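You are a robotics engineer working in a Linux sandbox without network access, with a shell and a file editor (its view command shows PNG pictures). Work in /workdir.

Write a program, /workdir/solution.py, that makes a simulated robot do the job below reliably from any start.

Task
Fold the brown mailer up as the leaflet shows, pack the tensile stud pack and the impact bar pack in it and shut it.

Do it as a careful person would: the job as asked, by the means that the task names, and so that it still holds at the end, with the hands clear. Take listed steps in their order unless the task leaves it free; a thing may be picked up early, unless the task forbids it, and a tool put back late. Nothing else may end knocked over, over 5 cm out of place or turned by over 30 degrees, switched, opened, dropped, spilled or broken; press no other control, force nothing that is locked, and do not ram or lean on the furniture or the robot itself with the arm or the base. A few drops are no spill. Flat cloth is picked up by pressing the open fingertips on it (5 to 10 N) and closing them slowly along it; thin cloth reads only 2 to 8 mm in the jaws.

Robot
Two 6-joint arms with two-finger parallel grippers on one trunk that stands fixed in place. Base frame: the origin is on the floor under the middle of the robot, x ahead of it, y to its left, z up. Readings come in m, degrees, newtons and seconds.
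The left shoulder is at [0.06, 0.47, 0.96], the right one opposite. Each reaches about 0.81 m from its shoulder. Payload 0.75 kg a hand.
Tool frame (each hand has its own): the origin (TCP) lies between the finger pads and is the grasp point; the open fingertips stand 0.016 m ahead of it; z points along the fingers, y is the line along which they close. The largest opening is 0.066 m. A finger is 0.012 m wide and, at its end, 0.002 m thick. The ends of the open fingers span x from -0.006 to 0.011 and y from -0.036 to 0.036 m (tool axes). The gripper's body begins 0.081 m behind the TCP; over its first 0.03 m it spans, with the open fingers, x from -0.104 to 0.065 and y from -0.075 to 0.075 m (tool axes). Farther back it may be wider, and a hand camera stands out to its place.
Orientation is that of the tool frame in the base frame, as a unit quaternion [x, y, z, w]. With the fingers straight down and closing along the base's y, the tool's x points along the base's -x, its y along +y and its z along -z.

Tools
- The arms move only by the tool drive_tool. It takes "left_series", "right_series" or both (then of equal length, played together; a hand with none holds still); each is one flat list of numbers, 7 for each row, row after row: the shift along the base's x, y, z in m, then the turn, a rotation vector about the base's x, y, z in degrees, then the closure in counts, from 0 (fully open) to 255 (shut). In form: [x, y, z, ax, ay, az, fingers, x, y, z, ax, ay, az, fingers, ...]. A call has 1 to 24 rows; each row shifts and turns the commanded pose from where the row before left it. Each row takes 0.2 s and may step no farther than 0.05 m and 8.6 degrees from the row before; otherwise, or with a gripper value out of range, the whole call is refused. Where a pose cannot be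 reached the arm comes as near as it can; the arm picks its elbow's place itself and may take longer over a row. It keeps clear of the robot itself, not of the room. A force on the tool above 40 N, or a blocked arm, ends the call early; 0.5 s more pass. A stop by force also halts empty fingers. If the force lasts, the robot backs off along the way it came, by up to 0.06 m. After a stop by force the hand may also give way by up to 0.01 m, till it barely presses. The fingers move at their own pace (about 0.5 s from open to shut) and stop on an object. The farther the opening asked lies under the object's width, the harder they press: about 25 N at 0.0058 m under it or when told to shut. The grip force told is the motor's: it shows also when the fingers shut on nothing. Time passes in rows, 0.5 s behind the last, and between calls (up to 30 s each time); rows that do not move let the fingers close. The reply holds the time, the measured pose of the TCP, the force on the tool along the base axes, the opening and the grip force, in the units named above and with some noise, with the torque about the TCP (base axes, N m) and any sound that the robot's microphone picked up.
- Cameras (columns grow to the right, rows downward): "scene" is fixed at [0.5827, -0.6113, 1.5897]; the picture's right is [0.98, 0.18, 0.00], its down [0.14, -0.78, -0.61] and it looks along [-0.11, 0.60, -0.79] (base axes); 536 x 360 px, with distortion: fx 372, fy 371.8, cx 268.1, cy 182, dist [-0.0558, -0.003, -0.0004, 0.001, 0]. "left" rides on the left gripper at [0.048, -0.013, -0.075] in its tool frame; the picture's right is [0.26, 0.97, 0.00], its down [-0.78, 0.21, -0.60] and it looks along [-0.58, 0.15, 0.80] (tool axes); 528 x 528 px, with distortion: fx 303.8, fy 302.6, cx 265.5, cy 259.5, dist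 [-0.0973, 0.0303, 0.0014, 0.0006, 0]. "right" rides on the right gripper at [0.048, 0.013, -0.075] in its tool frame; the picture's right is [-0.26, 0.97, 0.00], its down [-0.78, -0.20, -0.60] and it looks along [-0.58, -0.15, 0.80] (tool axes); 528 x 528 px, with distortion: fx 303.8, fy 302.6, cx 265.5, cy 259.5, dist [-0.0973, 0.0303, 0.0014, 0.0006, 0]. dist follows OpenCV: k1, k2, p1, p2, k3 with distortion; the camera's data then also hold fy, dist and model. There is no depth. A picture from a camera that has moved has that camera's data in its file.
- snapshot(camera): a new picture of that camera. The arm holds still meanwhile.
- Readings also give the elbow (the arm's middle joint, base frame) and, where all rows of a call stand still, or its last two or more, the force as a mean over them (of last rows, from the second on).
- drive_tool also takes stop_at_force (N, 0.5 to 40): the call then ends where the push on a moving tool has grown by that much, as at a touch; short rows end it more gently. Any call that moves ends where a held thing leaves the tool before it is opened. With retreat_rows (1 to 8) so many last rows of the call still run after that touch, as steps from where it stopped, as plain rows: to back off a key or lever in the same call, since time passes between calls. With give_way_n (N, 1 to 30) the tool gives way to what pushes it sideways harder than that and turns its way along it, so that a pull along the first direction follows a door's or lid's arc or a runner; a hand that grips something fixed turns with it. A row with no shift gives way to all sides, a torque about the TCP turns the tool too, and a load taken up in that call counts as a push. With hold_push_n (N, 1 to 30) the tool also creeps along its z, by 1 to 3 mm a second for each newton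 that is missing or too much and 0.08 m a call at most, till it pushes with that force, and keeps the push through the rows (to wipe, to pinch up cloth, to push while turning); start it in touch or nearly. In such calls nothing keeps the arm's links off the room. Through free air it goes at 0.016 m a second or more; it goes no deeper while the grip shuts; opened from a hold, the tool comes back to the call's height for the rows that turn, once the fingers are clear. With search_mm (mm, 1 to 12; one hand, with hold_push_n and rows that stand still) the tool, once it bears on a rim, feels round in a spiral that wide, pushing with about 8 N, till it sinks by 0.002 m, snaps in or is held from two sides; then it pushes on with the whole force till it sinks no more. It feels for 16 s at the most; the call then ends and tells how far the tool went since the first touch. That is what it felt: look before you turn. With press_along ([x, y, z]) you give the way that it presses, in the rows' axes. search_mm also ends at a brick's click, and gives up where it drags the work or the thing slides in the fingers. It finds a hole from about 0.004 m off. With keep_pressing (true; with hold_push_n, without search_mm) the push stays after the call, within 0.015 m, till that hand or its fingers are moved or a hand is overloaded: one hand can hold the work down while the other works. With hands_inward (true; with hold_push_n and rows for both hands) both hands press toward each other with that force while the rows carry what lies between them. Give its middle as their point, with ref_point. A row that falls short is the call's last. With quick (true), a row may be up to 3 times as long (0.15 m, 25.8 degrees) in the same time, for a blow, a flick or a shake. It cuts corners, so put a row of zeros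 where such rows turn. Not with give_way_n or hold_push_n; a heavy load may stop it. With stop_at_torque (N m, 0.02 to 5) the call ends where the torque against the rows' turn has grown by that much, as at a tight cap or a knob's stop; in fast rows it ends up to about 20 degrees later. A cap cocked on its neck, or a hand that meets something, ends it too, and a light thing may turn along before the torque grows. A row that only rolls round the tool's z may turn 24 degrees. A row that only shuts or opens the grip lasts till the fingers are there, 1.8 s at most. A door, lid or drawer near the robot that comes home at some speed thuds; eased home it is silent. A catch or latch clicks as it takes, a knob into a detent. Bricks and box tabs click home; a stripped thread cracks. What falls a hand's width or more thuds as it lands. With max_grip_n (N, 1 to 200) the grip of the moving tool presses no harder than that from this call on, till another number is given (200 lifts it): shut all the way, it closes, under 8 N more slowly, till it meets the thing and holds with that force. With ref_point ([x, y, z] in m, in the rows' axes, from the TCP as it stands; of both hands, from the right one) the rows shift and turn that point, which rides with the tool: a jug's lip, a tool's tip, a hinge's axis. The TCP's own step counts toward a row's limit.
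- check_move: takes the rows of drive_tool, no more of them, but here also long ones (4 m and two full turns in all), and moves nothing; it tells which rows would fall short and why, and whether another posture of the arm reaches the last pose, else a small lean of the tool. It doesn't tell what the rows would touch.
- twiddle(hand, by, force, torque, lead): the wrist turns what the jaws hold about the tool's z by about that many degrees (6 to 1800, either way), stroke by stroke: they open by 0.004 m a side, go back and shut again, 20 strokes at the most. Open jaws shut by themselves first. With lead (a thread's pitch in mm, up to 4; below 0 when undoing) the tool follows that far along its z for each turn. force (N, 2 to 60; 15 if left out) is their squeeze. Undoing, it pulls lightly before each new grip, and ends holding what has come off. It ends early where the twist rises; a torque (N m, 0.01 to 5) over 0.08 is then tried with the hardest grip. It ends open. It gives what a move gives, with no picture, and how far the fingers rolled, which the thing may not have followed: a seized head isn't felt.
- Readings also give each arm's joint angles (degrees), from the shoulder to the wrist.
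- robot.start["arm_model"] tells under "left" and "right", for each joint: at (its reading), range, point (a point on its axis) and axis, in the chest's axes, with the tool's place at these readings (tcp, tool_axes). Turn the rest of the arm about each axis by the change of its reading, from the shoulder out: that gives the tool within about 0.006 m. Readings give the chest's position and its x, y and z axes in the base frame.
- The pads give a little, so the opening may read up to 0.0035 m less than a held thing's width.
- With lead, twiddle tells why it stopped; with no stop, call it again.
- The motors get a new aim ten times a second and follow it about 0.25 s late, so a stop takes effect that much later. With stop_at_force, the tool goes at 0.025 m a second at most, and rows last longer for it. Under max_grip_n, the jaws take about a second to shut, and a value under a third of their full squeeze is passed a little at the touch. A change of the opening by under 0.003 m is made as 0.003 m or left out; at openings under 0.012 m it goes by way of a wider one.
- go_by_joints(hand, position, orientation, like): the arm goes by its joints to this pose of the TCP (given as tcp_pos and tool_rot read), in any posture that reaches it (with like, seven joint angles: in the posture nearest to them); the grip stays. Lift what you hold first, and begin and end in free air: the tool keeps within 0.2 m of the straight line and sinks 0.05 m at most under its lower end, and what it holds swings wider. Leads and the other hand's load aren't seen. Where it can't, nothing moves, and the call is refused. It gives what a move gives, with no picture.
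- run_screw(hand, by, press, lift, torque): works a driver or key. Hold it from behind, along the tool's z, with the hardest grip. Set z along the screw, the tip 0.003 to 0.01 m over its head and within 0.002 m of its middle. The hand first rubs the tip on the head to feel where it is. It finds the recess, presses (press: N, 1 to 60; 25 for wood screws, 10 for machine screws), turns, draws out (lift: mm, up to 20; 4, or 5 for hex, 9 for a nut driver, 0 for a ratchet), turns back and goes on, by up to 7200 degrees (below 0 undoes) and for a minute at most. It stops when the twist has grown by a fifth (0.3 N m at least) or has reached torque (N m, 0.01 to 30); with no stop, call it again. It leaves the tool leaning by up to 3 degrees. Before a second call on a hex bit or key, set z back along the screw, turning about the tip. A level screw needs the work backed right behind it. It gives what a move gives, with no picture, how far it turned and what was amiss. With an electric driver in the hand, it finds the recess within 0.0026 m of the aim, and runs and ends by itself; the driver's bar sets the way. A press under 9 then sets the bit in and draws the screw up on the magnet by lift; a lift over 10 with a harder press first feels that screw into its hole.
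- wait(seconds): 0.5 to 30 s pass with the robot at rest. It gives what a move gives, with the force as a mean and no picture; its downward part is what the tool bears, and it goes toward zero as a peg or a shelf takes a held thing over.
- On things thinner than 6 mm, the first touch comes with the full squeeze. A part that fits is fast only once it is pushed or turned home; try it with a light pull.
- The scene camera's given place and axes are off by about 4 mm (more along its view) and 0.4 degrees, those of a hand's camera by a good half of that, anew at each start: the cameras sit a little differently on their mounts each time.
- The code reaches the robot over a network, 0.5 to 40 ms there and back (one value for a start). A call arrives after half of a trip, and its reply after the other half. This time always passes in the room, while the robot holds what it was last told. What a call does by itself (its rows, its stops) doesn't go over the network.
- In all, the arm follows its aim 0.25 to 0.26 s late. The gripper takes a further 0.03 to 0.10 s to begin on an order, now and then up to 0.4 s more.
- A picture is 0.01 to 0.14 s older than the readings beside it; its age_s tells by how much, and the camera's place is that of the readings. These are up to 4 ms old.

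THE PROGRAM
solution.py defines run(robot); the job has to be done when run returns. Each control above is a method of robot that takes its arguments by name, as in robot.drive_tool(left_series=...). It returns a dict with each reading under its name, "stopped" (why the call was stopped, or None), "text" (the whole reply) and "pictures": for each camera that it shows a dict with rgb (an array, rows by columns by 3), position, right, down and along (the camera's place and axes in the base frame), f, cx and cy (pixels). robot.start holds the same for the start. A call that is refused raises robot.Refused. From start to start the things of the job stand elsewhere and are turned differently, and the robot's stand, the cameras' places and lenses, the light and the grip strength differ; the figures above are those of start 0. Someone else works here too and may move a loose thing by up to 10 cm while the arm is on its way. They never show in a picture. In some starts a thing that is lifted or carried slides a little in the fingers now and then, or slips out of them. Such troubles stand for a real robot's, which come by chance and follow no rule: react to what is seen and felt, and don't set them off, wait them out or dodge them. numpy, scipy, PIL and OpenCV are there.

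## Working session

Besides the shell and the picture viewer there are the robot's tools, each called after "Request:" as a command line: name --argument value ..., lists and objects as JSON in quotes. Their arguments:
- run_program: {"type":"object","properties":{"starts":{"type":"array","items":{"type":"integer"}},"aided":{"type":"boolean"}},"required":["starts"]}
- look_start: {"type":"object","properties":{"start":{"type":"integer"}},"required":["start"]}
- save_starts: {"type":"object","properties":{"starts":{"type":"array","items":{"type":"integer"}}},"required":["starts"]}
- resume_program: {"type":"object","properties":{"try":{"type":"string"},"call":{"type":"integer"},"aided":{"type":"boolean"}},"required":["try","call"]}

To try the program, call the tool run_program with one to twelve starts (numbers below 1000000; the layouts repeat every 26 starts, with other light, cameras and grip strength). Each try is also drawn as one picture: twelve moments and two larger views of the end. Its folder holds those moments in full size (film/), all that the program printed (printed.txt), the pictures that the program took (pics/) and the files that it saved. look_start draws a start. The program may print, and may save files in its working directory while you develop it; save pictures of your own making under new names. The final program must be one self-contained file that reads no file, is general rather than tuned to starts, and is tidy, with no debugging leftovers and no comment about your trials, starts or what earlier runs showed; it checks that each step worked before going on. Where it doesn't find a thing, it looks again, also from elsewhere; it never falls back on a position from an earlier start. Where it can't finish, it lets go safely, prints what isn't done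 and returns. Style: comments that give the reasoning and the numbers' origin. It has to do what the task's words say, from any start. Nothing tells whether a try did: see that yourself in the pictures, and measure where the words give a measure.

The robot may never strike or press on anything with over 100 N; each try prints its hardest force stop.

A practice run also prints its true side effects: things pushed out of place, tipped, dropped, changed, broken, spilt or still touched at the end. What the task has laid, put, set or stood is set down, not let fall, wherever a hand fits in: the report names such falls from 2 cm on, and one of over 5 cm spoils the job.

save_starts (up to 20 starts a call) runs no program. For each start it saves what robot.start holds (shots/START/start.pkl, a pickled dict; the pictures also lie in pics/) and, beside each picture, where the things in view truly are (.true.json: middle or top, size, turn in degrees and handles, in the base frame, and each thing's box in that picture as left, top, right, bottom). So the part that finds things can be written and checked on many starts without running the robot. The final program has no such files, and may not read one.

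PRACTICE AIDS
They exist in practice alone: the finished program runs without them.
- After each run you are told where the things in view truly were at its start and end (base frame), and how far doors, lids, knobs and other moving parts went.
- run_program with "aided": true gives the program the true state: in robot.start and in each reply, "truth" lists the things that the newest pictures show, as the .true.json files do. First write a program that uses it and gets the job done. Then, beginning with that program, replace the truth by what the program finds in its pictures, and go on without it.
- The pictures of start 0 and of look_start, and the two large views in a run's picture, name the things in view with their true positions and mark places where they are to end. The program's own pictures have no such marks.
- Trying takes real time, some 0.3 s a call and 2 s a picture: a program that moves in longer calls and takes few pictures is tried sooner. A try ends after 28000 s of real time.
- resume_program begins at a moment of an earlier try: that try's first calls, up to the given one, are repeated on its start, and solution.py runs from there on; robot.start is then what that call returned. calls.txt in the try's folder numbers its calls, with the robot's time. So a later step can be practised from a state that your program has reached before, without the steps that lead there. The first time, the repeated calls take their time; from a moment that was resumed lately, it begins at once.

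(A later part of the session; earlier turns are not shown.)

```bash
cd /workdir; cat dev/ops.py
```

```text
V=lambda *a:np.array(a,float); O=np.zeros(3); I4=np.eye(4)
def face(ang,name,u,v,off=THICK/2):
    """point on a panel's outer face, and the direction that folds it; u,v are the flat blank's coordinates"""
    T=panel_poses(I4,ang)[name]; return ap(T,[u,v,-off]),T[:3,2]
def low_corner(R,y):
    C=np.array([(x,y,16.) for x in(0,9.5)]); z=C@R[2]; return C[z<z.min()+.3].mean(0)
SIDES=[(d,f) for d in range(-45,46,9) for f in(1,-1)]; SIDECOST=np.array([(d/30)**2 for d,f in SIDES])
def jaws(p,out,lean,w,face=.5,low=False,**k):
    """jaws along out; face>0: the outer finger's pad, face<0: the inner finger's back"""
    R=[tilted(out,lean,d,f) for d,f in SIDES]; y=[f*np.sign(face)*(w/2+abs(face)) for d,f in SIDES]
    return At(p,R,w,[low_corner(r,v) if low else (4.5,v,16) for r,v in zip(R,y)],cost=SIDECOST,**k)
def volume(b,h,W): return swept(b.A[h],[(w.T,w.w) for w in W])
def ear_way(b,name,top=152,r=43,h=26):
    sx=1 if name[-1]=='R' else -1; sy=1 if name[0]=='b' else -1; wall='back' if sy>0 else 'front'; f0=b.ang[name]
    def at(t,gap=0,**k):
        ang={name:t}; p,n=face({**b.ang,**ang},name,sx*(94.9+r),sy*(61.5+h))
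        return At(p-n*gap,n=n,ang=ang,f=n*1.4*(gap==0),**k)
    g=14+.3*max(-f0,0); return [at(f0,g,back=60),at(f0,g,back=25),at(f0,g)]+[at(t,touch=(name,)) for t in np.r_[np.linspace(f0+12,top-6,8),top]]
def pinch_way(b,name,G,states,away,back=(65,35),w=36,between=()):
    """the hand rides on a panel through these hinge states; G holds the grasps (point, direction, cost) in the flat blank"""
    R=np.array([frame((*z,0),EZ*f) for p,z,c in G for f in(1,-1)]); P=np.repeat([(*p,0) for p,z,c in G],2,0); C=np.repeat([c for p,z,c in G],2)
    def at(ang,d=O,**k): T=panel_poses(I4,{**b.ang,**ang})[name]; return At(ap(T,P)+d,T[:3,:3]@R,ang=ang,cost=C/len(states),skip=(name,),touch=between,B=ang.get('B'),**k)
    return [at(states[0],back=d,w=w) for d in(*back,0)]+[at(a,w=0) for a in states]+[at(states[-1],V(*e),back=d,w=14) for d,e in away]
def wing_way(b,k,l0,end=48):
    sx=1 if k=='R' else -1; w0=b.ang['wing'+k]
    G=[((sx*(87+r),120.6+u),(-sx*np.sin(np.radians(g)),-np.cos(np.radians(g))),((g-12)/15)**2+((r-32)/5)**2) for r,u in((28,83),(33,81),(38,79)) for g in range(0,50,5)]
    S=[(l0,w0),((l0-2)/2,w0),(-2,w0),(-2,15),(-2,30),(-1,45),(0,60),(0,75),(2,93),(14,93),(26,92),(38,91),(end,91)]
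    return pinch_way(b,'wing'+k,G,[dict(lid=l,wingL=t,wingR=t) for l,t in S],((0,O),(28,O),(32,(sx*35,0,10)),(32,(sx*45,0,60))))
def lid_way(b,x,u,angles,f=3,gap=12):
    def at(t,g=0,**k):
        ang={'lid':t}; p,n=face({**b.ang,**ang},'lid',x,120.6+u); return At(p-n*g,n=n,ang=ang,f=n*f*(g==0),cost=(1+ANY[:,:,2]@-n)*6,**k)
    return [at(angles[0],gap,back=50),at(angles[0],gap)]+[at(t,touch=('lid','tuck')) for t in angles]
def backstop_way(b,x=-5):
    """shut fingers behind the back wall: their flank overhangs its upper edge"""
    R=ANY[ANY[:,2,2]<-np.cos(np.radians(46))]; C=R@(CORNERS-TIP).T; D=R@np.array([(u,v,-1) for u in(-.42,.27) for v in(-.39,.39)]).T; z=40
    y=np.minimum(C[:,1],C[:,1]+D[:,1]*(59-z-C[:,2])/np.maximum(D[:,2],.2)).min(1); p=np.c_[x+0*y,62.9-y,z+0*y]
    return [At(p+d,R,cost=((y+10)/5)**2,touch=t) for d,t in(((0,14,60),()),((0,12,0),()),((0,-1,0),('back','lid')))]
def tuck_way(b,k,top=92):
    sx=1 if k=='R' else -1; l=b.ang['lid']; t0=b.ang['tuck']
    G=[((sx*67,240.1+r),(-sx*np.cos(np.radians(g)),-np.sin(np.radians(g))),((r-27)/5)**2+(g/20)**2) for r in(23,27,31) for g in range(-15,36,5)]
    return pinch_way(b,'tuck',G,[dict(lid=l,tuck=t) for t in np.linspace(t0,top,7)]+[dict(lid=l,tuck=t) for t in(top-18,top-36)],((0,O),(28,O),(45,(0,0,10)),(45,(0,-10,60))),w=22)
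def corner_way(b,sx,d=28,w=42,x=0):
    """open jaws across the lid's front corner: one finger on the tuck, one over the lid"""
    l0,t0=b.ang['lid'],b.ang['tuck']; S=[(a,f) for a in range(0,41,5) for f in(1,-1)]
    def at(l,t,g,off=0,**k):
        ang=dict(lid=l,tuck=t); A={**b.ang,**ang}; p,n=face(A,'tuck',x,240.1+d,1.4+off); q,m=face(A,'lid',x,240.1,1.4+g); h=(p-q)@m; y=(-h*m+np.sqrt(w*w-h*h)*np.cross(EX,m)*-1*-1*np.sign(np.cross(EX,m)[1]))/w
        z=np.cross(EX,y); z*=np.sign(z@m); R=[frame(z-sx*EX*np.tan(np.radians(a)),y*f) for a,f in S]
        pt=[(4.5 if a==0 else 9.5*(r[:,0]@z>0),-f*w/2,16) for r,(a,f) in zip(R,S)]
        return At(p,R,w,pt,ang=ang,cost=[(a/25)**2 for a,f in S],f=(n*np.interp(t-t0,[0,45],[0,5.5])+m*np.interp(l-l0,[4,20],[0,1.5]))*(off==0),skip=('lid','tuck'),**k)
    return [at(l0,t0,10,8,back=50),at(l0,t0,10,8)]+[at(l0+dl,t,g) for dl,t,g in((0,t0+10,8),(2,(t0+100)/2+5,6),(3,100,4),(3,114,2))]+[at(l,t,0) for l,t in((59,114),(66,113),(73,108))]
def hold_way(b,spots,lean=45,**k):
    tilt=np.degrees(np.arccos(-ANY[:,2,2])); i=tilt<lean+1
    R=np.tile(ANY[i],(len(spots),1,1)); p=np.repeat([(x,y,1.4) for x,y,*_ in spots],i.sum(),0); c=np.concatenate([(tilt[i]/30)**2+sum(s[2:]) for s in spots])
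    return [At(p,R,n=-EZ,cost=c,back=z,**k) for z in(70,30,0)]
class Edge:
    """a free edge of the flat blank: its point e, outward direction, the hinge that it turns about, the lift's angle and forces"""
    def __init__(s,e,out,c,axis,top,fn,ft,names,fade=((25,50),(1,.6))): s.fade=fade; s.e=V(*e,-1.4); s.out=out; s.c=V(*c,-1.4); s.axis=axis; s.top=top; s.fn=fn; s.ft=ft; s.names=names
    def X(s,t,shift=O): return about(s.c+shift,s.axis*t)
LID=('back','lid','tuck','wingL','wingR')
def back_edge(): return Edge((-112,224.8),hor(109.6),(0,66),EX,39,1.8,6.2,LID,((28,39),(1,.9)))
def front_edge(x): return Edge((x,-120.4),-EY,(0,-61.5),-EX,51,3.4,10,('front',))
def side_edge(k):
    sx=1 if k=='R' else -1; return Edge((sx*221.7,0),sx*EX,(sx*157.4,0),-sx*EY,51,2.2,9,('outer'+k,'top'+k,'inner'+k))
def pry_way(E):
    J=lambda p,**k:jaws(p,E.out,8,66,1,True,skip=E.names,**k)
    return [J(E.e+E.out*9+EZ*70),J(E.e+E.out*9+EZ*9),J(E.e+E.out*9),J(ap(E.X(E.top),E.e))]
OVER=((139,6),(144,9))
def press_force(t,f,out,down): return unit(arc(O,1-down,t+90,out)-down*EZ)*f
def front_way(b,x,t0):
    c=V(x,-61.5,0); out=-EY; e=arc(c,58.9,t0,out,off=1.4); p=V(x,e[1]-6,max(e[2]-9,2)); J=lambda p,l,w,t,**k:jaws(p,out,l,w,.5,True,ang={'front':t},skip=('front',),**k)
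    S=[J(p+EZ*70,14,62,t0),J(p,14,62,t0)]
    for t,l,w,m,d in((t0+5,15,62,9,0),(35,17,60,9,0),(50,20,56,9,0),(65,20,50,10,.2),(80,20,44,11,.5),(95,20,36,12.5,.6),(110,20,28,14,.6),(122,18,20,15,.6),(133,15,14,15.5,.5)):
        t=max(t,t0+5)
        S.append(J(arc(c-EX*max(t-80,0)/7,58.9,t,out,off=1.4)-arc(O,m,max(90-l,t),out),l,w,t,f=arc(O,np.interp(t,[30,110],[3.6,5.2]),max(t,40)+90,out)-arc(O,5*d,t,out)-EX*2*d))
    S+=[J(arc(c-EX*8,44,t,out,off=1.4),14,14,t,f=press_force(t,f,out,.5)) for t,f in OVER]
    for k in S: k.cost=((np.degrees(np.arcsin(-k.R[:,0,2]))-32)/30)**2
    return S
def back_way(b,ang):
    E=back_edge(); x=-35; c=V(x,61.5,0); e=ap(panel_poses(I4,ang)['wingL'],E.e); b0,l0=ang['back'],ang['lid']
    J=lambda p,l,t,d,o=E.out,**k:jaws(p,o,l,0,-2,True,ang={'back':t,'lid':l0+d},touch=LID,**k); p=e-EZ*min(14,e[2]-1)
    S=[J(p+E.out*8+EZ*70,24,b0,0),J(p+E.out*8,24,b0,0)]
    for t,d in((b0+2,2),(b0+11,8),(28,12),(44,12),(60,12),(76,12)):
        t=min(max(t,b0+d),80)
        X=panel_poses(I4,{'back':t,'lid':l0+d})['wingL']; th=t+l0+d; l=np.interp(th,[30,60,95],[24,26,35]); o=unit(E.out+(EY-E.out)*np.interp(th,[45,90],[0,1]))
        S.append(J(ap(X,E.e-E.out*2)-arc(O,16,max(110-l,th),EY),l,t,d,o,f=X[:3,:3]@(-E.out*np.interp(th,[25,50],[1.5,0])+EZ*1.6)))
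    S+=[J(arc(c-EX*30,100,93,EY,off=1.4),45,88,8,EY,f=-EY*2.5)]+[J(arc(c,49,t,EY,off=1.4),l,t,d-l0,EY,f=arc(O,f,t+90,EY)) for t,l,d,f in((92,45,0,4.5),(105,45,0,5),(120,44,-5,6.5),(132,42,-22,9))]
    S+=[J(arc(c,49,t,EY,off=1.4),42,t,104-t-l0,EY,f=press_force(t,f+3,EY,.5)) for t,f in OVER]
    return S+[jaws(c+p,EY,l,0,-2,True,skip=LID) for p,l in(((0,-25,45),42),((0,5,52),45),((-20,30,110),40),((-60,30,190),30))]
HULL=np.array([c[:3]+c[3:]*u for c in BOXES for u in np.ndindex(5,5,5) for u in[np.array(u)/2-1] if (abs(u)==1).sum()>1],np.float32)
def lid_stop(at):
    """how well the hand stops the lid while the back wall goes over"""
    P=HULL@np.swapaxes(at.R,1,2).astype(np.float32)+(at.T[:,None,:3,3]-arc((0,61.5,0),59.1,144,EY)).astype(np.float32); d=np.hypot(P[...,1],P[...,2]); a=np.degrees(np.arctan2(P[...,2],P[...,1])); x=abs(P[...,0])
    wide=np.where((x<np.where(d<120,145,92))&(d<185),a,150).min(1); a=np.where((x<80)&(d<165),a,150); i=a.argmin(1); k=np.arange(len(i)); a=a[k,i]
    return ((a-104)/5)**2+(over(d[k,i],100,999)/10)**2+(over(a-wide,0,3)/2)**2
class Side:
    """one double side wall as a chain of three hinges"""
    def __init__(s,k): s.k=k; s.sx=1 if k=='R' else -1; s.out=s.sx*EX; s.names=('outer'+k,'top'+k,'inner'+k); s.C=s.out*98.3
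    def at(s,o,t,i,d,off=1.4): return arc(s.C+arc(O,59.1,o,s.out)+arc(O,6.7,o+t,s.out),d,o+t+i,s.out,off=off)
    def tip(s,o,t,i,lean,m): return s.at(o,t,i,57.6)-arc(O,m,max(110-lean,o+t+i),s.out)
    def J(s,p,l,w,face=-2,**k): return jaws(p,s.out,l,w,face,skip=s.names+('fear'+s.k,'bear'+s.k),**k)
    def lift(s,ang):
        o0,t0,i0=[ang[n] for n in s.names]; out=s.out; p=s.tip(o0,t0,i0,35,15); p[2]=max(p[2],1); S=[s.J(p+out*8+EZ*70,35,0),s.J(p+out*8,35,0),s.J(p,35,0,f=-out*1.5)]
        for o,l,m in((12,38,15),(27,42,16),(45,44,18),(60,42,20),(75,38,22),(90,34,24)):
            S.append(s.J(s.tip(o,t0+8,i0+8,l,m),l,0,f=arc(O,1.4,o+t0+i0+106,out)))
        return S
    def roll(s,ang):
        o0,t0,i0=[ang[n] for n in s.names]; out=s.out; p=s.tip(o0,t0,i0,38,38)+out*16; S=[s.J(p+arc(O,70,62,out),38,0),s.J(p,38,0)]; i=i0+12
        for o,l,w in((o0+8,38,0),((o0+96)/2,36,0),(88,34,10)): S.append(s.J(s.tip(o,t0+6,i0+6,l,39),l,w,f=arc(O,2,o+t0+i0+125,out)))
        for t,l,w in((18,32,18),(35,28,26),(55,24,34),(72,20,38)): S.append(s.J(s.at(92,t,i,18),l,w,f=arc(O,4.5,92+t+i+90+max(60-t,0)/2,out)))
        return S+[s.J(out*x+EZ*z,l,w,-.1,f=-EZ*f) for x,z,l,w,f in((72,46,14,36,4),(69,35,8,36,3),(67,23,3,36,2),(66,10,0,36,1))]
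def brace_way(sx):
    """open fingers laid across the sloping tops of both ears of one side"""
    out=sx*EX; S=[(l,d,f) for l in(48,54,60) for d in(0,) for f in(1,-1)]; R=[frame(-out*np.sin(np.radians(l))-EZ*np.cos(np.radians(l)),EY*f) for l,d,f in S]
    pt=[(14.3,0,0) if r[2,0]<0 else (-7.2,0,0) for r in R]; N=('fear'+'LR'[sx>0],'bear'+'LR'[sx>0])
    return [At(out*94.9+EZ*z,R,w,pt,cost=[(l-54)**2/36 for l,d,f in S],skip=N,f=-EZ*f) for z,w,f in((130,60,0),(72,60,0),(62,60,5),(55,44,8),(50,28,10),(45,12,12))]
class Hand:
    def __init__(s,b,h): s.b=b; s.h=h; s.a=b.A[h]; s.names=()
    def T(s,p,R=None): R=s.R if R is None else R; return s.b.B0@pose(R,np.asarray(p,float)-R@s.a.pt)
    @property
    def p(s): return s.b.tip(s.h)
    @property
    def R(s): return (inv(s.b.B0)@s.a.goal)[:3,:3]
    @property
    def aim(s): return ap(inv(s.b.B0)@s.a.goal,s.a.pt)
    @property
    def F(s): return s.b.B0[:3,:3].T@s.a.force
    @property
    def other(s): return Hand(s.b,OTHER[s.h])
    def go(s,*W,**k): return s.b.go(**{s.h:list(W)},**k)
    def to(s,p,f=None,w=None,v=40,free=False,**k): return s.go((s.T(p),f,w),v=v,free=free,**k)
    def say(s,t,snap=False):
        if snap: s.b.snap('scene')
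        s.b.say(t+f' w={s.a.w:.0f}',*s.names,hands=[s.h])
    def plan(s,S,tag='',**k): return plan(s.b,s.h,S,tag,**k)
    def follow(s,W,v=50,w=30,free=False,loaded=True,**k):
        s.a.pt=W[-1].pt; return s.go(*[(x.T,x.f*loaded,x.w) for x in W],v=v,w=w,free=free,**k)
    def arrive(s,W):
        s.a.pt=W[0].pt; travel(s.b,s.h,W[0].T,W[0].w)
        if len(W)>1: s.follow(W[1:],80,free=True); s.b.settle(s.h)
    def trace(s,W,fmax=10,gain=.8,v=40,w=25,tag='',snap=(),x=O):
        """the load that the model lacks is learnt from the joints' deflection"""
        for i,k in enumerate(W):
            t=k.f+x; t=t*min(1,fmax/(np.linalg.norm(t)+1e-9)); s.a.pt=k.pt
            s.go((k.T,t,k.w),v=v,w=w,free=False); x=t-k.f+gain*(s.F-t)
            if tag: s.say(f'{tag}{i}',i in snap)
        return x
    def leave(s,d=None):
        if s.b.holder and s.b.holder[0]==s.h: s.b.holder=None
        d=-70*s.R[:,2] if d is None else V(*d); s.go((s.T(s.aim),O,None),s.T(s.aim+unit(d)*15),s.T(s.aim+d),v=80)
    def home(s): home(s.b,s.h)
    def look(s,**ranges): look(s.b,[s.h],**ranges)
    def hold(s,spots,avoid,f=16,extra=(),cost=None,**k):
        S=hold_way(s.b,spots,**k); o=s.other.a
        if cost: S[-1].cost=S[-1].cost+cost(S[-1])
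        s.press(s.plan(S,'hold',avoid=np.vstack([avoid,swept(o,[(o.goal,o.width)])]),extra=extra,same=True),f)
    def press(s,W,f):
        s.arrive(W[:2]); glance(s.b,OTHER[s.h]); p=W[-1].p; s.to(p+EZ*6,free=True,v=60); s.b.settle(s.h); s.to(p,v=25); s.to(p,f=-EZ*f,hold=1); s.b.holder=(s.h,f); s.say('hold')
    def dwell(s,t=20): s.b.take(s.b.r.wait(seconds=t))
    def pry(s,W,E):
        """friction lift: open jaws, the outer finger's pad on the edge"""
        s.arrive(W[:2]); out=E.out; s.to(E.e+out*9-EZ,f=-EZ*4,v=15,hold=1); s.say('landed')
        s.to(E.e*[1,1,0]+EZ*s.p[2]-out*1.5,f=-out*E.ft-EZ*3,v=15,hold=1)
        for _ in range(3):
            if -s.F@out>E.ft*.6: break
            s.to(s.p-out*2,v=15,hold=1)
        s.say('push'); p=s.p; s.go(*[(s.T(p+EZ*z),-out*E.ft+EZ*f,None) for z,f in((0,-2),(0,-1),(0,0),(.4,.4),(.8,.8))],hold=1,free=False); s.say('eased'); p=s.p*[1,1,0]+p*EZ; X=lambda t:E.X(t,p-E.e)
        s.go(*[(s.T(ap(X(t),p)),X(t)[:3,:3]@(-out*E.ft*np.interp(t,*E.fade)+EZ*E.fn*min(1,t/14)),None) for t in np.linspace(E.top/13,E.top,6)],v=45,free=False); s.say('pry')
        s.go(*[(s.T(ap(X(t),p+out*d)),O,None) for d,t in((3,E.top-5),(12,E.top*.6))],v=40,free=False); s.leave((0,0,60))
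    def overfold(s,W,name,c,out,r,goal,f):
        """pushes a wall over in steps, each aimed from where the fingertip has got to, and lets the crease set"""
        def angle(): d=s.p-c; return np.degrees(np.arctan2(d[2],d@out))-.7
        t=angle(); force=lambda t,f:press_force(t,f,out,np.interp(t,(108,135),(0,.45)))
        for k in range(20):
            s.say(f'over {t:.1f} f {f:.0f}')
            if t>goal-2.5: break
            u=min(t+(10 if t<125 else 6),goal); k=min(W,key=lambda k:abs(k.ang[name]-u)); s.a.pt=k.pt; s.go((s.T(arc(c,r,u+.7,out),k.R),force(u,f),k.w),v=25,hold=1,free=False); t0,t=t,angle()
            if f>=21 and t<t0+1: break
            f=min(21,f+np.clip((u-t)*.5,.5,4))
        s.to(s.p,f=force(t,f*.85)); s.dwell(25); s.say(f'held {angle():.1f}')
def pinch(b,h,force=14): b.grip(h,255,6,max_grip_n=force); b.A[h].pinching=True
def release(b,h,w=14): b.grip(h,cnt(w),3,max_grip_n=200); b.A[h].pinching=False
def until(done,op,tries):
    for _ in range(tries):
        if done(): return
        op()
    need(done())
def raise_back(b):
    s=Hand(b,'left'); s.names=('back','lid','bearL'); E=back_edge(); lifted=lambda:b.ang['back']*1.6+b.ang['lid']>4
    P=s.plan(pry_way(E),'pry',avoid=(),same=True); W=s.plan(back_way(b,dict(back=7,lid=1)),'back',avoid=())
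    s.other.hold([(-20+dx,y,abs(dx)/30+(y+40)/25) for dx in(0,30,60) for y in(-48,-32,-16)],volume(b,s.h,P+W[:-4]),20,cost=lid_stop,lean=54)
    def pry(): s.pry(P,E); b.ang.update(back=5,lid=-1); s.look(back=(0,12,1),lid=(-4,12,1))
    until(lifted,pry,4); W=s.plan(back_way(b,b.ang),'back')
    s.arrive(W[:2]); s.follow(W[2:5],v=50); s.say('lift'); s.follow(W[5:8],v=80); s.say('up'); s.follow(W[8:10],v=70); s.follow(W[10:11],v=30); s.overfold(W[10:-4],'back',V(W[-5].p[0],61.5,0),EY,49,146,5)
    b.ang.update(back=83,lid=-12); s.follow(W[-4:-2],v=60); s.follow(W[-2:],v=100,free=True); s.other.leave(); look(b,back=(40,100),lid=(-40,20),bearL=(-20,4),bearR=(-20,4))
def front_plans(b,ways,ys,same,extra=()):
    """the best of these ways for the right hand, together with a holder as nearly in line with it as there is room"""
    options=[]
    for x,S in ways:
        W=plan(b,'right',S,avoid=(),same=same,strict=False); c=b.last
        if options and c>min(o[0] for o in options): continue
        H=plan(b,'left',hold_way(b,[(x-dx,y,(dx/35)**2) for dx in(25,42,60,80) for y in ys]),avoid=volume(b,'right',W),same=True,strict=False,extra=extra); options.append((c+b.last,x,W,H))
    return min(options,key=lambda o:o[0])
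def leaning(S,lean): S[0].cost=S[0].cost+((np.degrees(np.arcsin(-S[0].R[:,0,2]))-lean)/8)**2; return S
def front_pry(b): return front_plans(b,[(x,leaning(pry_way(front_edge(x)),30)) for x in(80,55,30)],(0,20,35),True)
def front_sweep(b,t0): return front_plans(b,[(x,front_way(b,x,t0)) for x in(78,55,32)],(12,28),False,[card(b.B0,{**b.ang,'front':t},('front','fearL')) for t in(125,150)])
def raise_front(b):
    s=Hand(b,'right'); s.names=('front','fearR'); o=s.other; lifted=lambda:b.ang['front']>9
    if not lifted():
        c,x,P,H=front_pry(b); log('front pry',round(c),x,H[-1].p.round(),'mat y',ap(inv(b.mat)@b.B0,[x,-120,0])[1].round()); need(c<100); o.press(H,20)
        def pry(): s.pry(P,front_edge(x)); b.ang['front']=15; s.look(front=(0,30))
        until(lifted,pry,5); o.leave()
    c,x,W,H=front_sweep(b,b.ang['front']); log('front sweep',round(c),x,H[-1].p.round()); need(c<150); o.press(H,22)
    s.arrive(W[:2]); s.follow(W[2:7]); s.say('up'); s.follow(W[7:-2],v=35); s.follow(W[-2:-1],v=25); s.overfold(W[-4:],'front',V(x-8,-61.5,0),-EY,44,145,8)
    b.ang['front']=85; s.follow(W[-3:-9:-1],loaded=False); s.leave((0,-10,70)); o.leave(); look(b,front=(30,104),fearL=(-24,4),fearR=(-24,4))
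def fold_ears(b,k):
    s=Hand(b,'right' if k=='R' else 'left'); sx=1 if k=='R' else -1; N=[n for n in('bear'+k,'fear'+k) if b.ang[n]<75]; W=[]; a0=dict(b.ang)
    for n in N: W+=s.plan(ear_way(b,n),n,avoid=()); b.ang[n]=90
    b.ang=a0; s.other.hold([(-sx*x,0,(x-30)/30) for x in(30,50,70)],volume(b,s.h,W),12)
    for n in N:
        wall=PANELS[n]['parent']; s.names=(n,wall); W=s.plan(ear_way(b,n),n); s.arrive(W[:3]); s.follow(W[3:-3],v=60); s.trace(W[-3:],fmax=4,tag=n); s.dwell()
        b.ang[n]=88; s.follow(W[-2:-7:-1],v=70,loaded=False); s.leave(); ranges={wall:(60,94),n:(-20,110,3)}
        if n==N[-1]: s.other.leave(); look(b,**ranges)
        else: s.look(**ranges)
def roll_side(b,k):
    s=Hand(b,'right' if k=='R' else 'left'); D=Side(k); o=s.other; out=D.out; s.names=D.names+('front','back'); E=side_edge(k); outer,top,inner=D.names; brace=not b.latched
    if not brace or b.ang[outer]<28:
        P=s.plan(pry_way(E),'pry',same=True,avoid=()); W=s.plan(D.lift(dict(zip(D.names,(0,2,16)))),'lift',avoid=())
        if not brace: W+=s.plan(D.roll(dict(zip(D.names,(42,3,18)))),'roll',avoid=())
        o.hold([(-D.sx*x,0,x/30) for x in(0,25,50,65)],volume(b,s.h,P+W),18)
    def pry(): s.pry(P,E); b.ang.update({top:2,inner:14}); s.look(**{inner:(-2,34)})
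    def lift():
        W=s.plan(D.lift(b.ang),'lift'); s.arrive(W[:2]); s.follow(W[2:],v=50); s.say('lift'); b.ang[outer]=42; s.follow(W[-2:-6:-1],loaded=False,v=60); s.leave((30*D.sx,0,60)); s.look(**{outer:(0,60),inner:(0,40)})
    until(lambda:D.at(*[b.ang[n] for n in D.names],57.6)[2]>8,pry,5); until(lambda:b.ang[outer]>=28,lift,2)
    if brace:
        if b.holder: o.leave()
        W=o.plan(brace_way(-D.sx),'brace',same=True); o.arrive(W[:2]); o.follow(W[2:],v=12,hold=2); s.say('braced')
    W=s.plan(D.roll(b.ang),'roll'); s.arrive(W[:2]); s.follow(W[2:-5],v=35,w=15); s.say('top'); s.follow(W[-5:],v=25,w=15); s.say('down')
    b.ang.update(dict.fromkeys(D.names,90.)); s.a.pt=TIP; s.to(out*85+EZ*11,f=O,w=32,v=20); o.leave((0,0,40)); b.clicks=0
    s.to(out*92+EZ*11,f=O,w=20,v=20,hold=2); s.say('half')
    for _ in range(3):
        if not s.to(out*95+EZ*11,w=5,v=20,hold=5)['stopped']: break
    s.say('shut'); b.grip(s.h,cnt(38),4); s.to(s.p+EZ*70,v=60,free=True); s.say('out'); b.grip(s.h,255,4)
    s.to(out*94.5+EZ*68,free=True); b.settle(s.h); s.to(out*94.5+EZ*61,v=15); s.to(out*94+EZ*60.5,f=-EZ*12,hold=3); s.say('press'); s.leave((0,0,30))
    if b.clicks:
        b.latched.add(k); b.ang.update({'fear'+k:90.,'bear'+k:90.,'front':88.,'back':88.}); look(b,back=(70,94),front=(70,94),lid=(-40,10))
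    else: look(b,**{outer:(30,96),top:(0,100,4),inner:(0,110,4)})
def shift(b,target,n=13):
    B=b.B0; H={h:Hand(b,h) for h in HANDS}; k=int(max(np.linalg.norm(ap(target,(x,0,0))-ap(B,(x,0,0))) for x in(-128,128))/25)+1
    Bs=[interp(B,target,u) for u in np.linspace(0,1,k+1)]; W={}; avoid=()
    for h,sx in(('left',-1),('right',1)):
        spots=[(sx*x,y,abs(x-128)/30+abs(y)/40) for x in(30,70,128,185) for y in(-30,0,30)]; at=lambda X,i:hold_way(b,spots,B=X)[i]
        W[h]=plan(b,h,[at(B,0),at(B,2),at(Bs[k//2],2),at(target,2),at(target,0)],'shift',avoid=avoid,same=True); avoid=swept(b.A[h],[(w.T,0) for w in W[h][:2]])
    G={}; P={}
    for h,s in H.items():
        s.arrive(W[h][:1]); h=='left' and glance(b,'right'); P[h]=p=W[h][1].p; s.to(p+EZ*6,free=True,v=70); b.settle(h); s.to(p,v=25); s.to(p,f=(0,0,-n),hold=1); G[h]=inv(B)@s.T((*p[:2],s.p[2]))
    x={h:np.zeros(3) for h in H}
    for X0,X in zip(Bs,Bs[1:]):
        W={}
        for h,s in H.items():
            d=B[:3,:3].T@(ap(X,P[h])-ap(X0,P[h])); f=.35*n*d/max(np.linalg.norm(d),4)+x[h]-EZ*n
            W[h]=[(interp(X0,X,.15)@G[h],f,None),(X@G[h],f,None)]
        b.go(**W,v=40,free=False)
        for h,s in H.items(): x[h]=np.clip(x[h]+.5*(s.F-B[:3,:3].T@s.a.f)*[1,1,0],-2,2)
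    b.say('shift')
    for h,s in H.items(): s.a.qd=s.a.q.copy()
    b.go(**{h:[(s.a.goal,(0,0,-n),None),(s.a.goal,(0,0,0),None),s.a.goal@pose(p=[0,0,-15]),s.a.goal@pose(p=[0,0,-70])] for h,s in H.items()},v=80)
    b.B0=target; look(b,slack=30); D=inv(target)@b.B0; log('shifted',D[:2,3],rv(D[:3,:3])[2])
def move_way(b,target):
    """the mailer is taken by its front wall once that stands, else by its lid"""
    states=[dict(B=pose(p=EZ*z)@interp(b.B0,target,u)) for u,z in((0,0),(0,2.5),(.33,2.5),(.67,2.5),(1,2.5),(1,0))]; away=((0,O),(35,O),(70,O))
    if b.ang['front']>65: return pinch_way(b,'front',[((x,-99),(np.sin(np.radians(g)),np.cos(np.radians(g))),(g/30)**2+abs(x)/60) for x in(-55,-28,28,55) for g in range(-50,51,10)],states,away)
    return pinch_way(b,'lid',[((sx*60,226),(-sx*np.sin(np.radians(g)),-np.cos(np.radians(g))),(g/40)**2) for sx in(-1,1) for g in range(-20,81,10)],states,away,(100,60),between=('tuck','wingL','wingR'))
def plan_move(b,target):
    options=[]
    for u in(1,.66,.4):
        for h in HANDS: X=interp(b.B0,target,u); W=plan(b,h,move_way(b,X),same=True,strict=False,avoid=()); options.append((b.last+40*(1-u),h,W,X,b.low))
        if min(o[0] for o in options)<25: break
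    return min(options,key=lambda o:o[0])
def move_box(b,target):
    c,h,W,X,low=plan_move(b,target); log('move',h,round(c),low,X[:2,3].round(),round(yaw_of(X))); need(c<150); s=Hand(b,h); travel(b,OTHER[h],PARK[OTHER[h]])
    s.arrive(W[:2]); glance(b,h); s.follow(W[2:3],80,free=True); b.settle(h); pinch(b,h); s.say('pinched'); s.follow(W[3:9],v=70,w=20,free=True,hold=1); b.B0=X; s.say('moved')
    release(b,h); s.follow(W[10:],v=80,free=True); look(b,slack=20); D=inv(X)@b.B0; log('moved',D[:2,3],rv(D[:3,:3])[2])
def surroundings(b,mat,board):
    b.mat=mat; b.board=board
    b.things={'leaflet':(mat@pose(rot([-25,0,0]),[0,216,0])@pose(p=[0,50,148]),V(300,50,150)),'board':(board,V(75,100,13))}
def need(c):
    if not c: raise Stop()
def where():
    import traceback; return [l.strip().split(', ',1)[-1] for l in traceback.format_exc().split('\n') if ', line' in l or 'Error' in l][1:]
def run(robot):
    try: main(robot)
    except Exception: log('STOPPED',*where())
```

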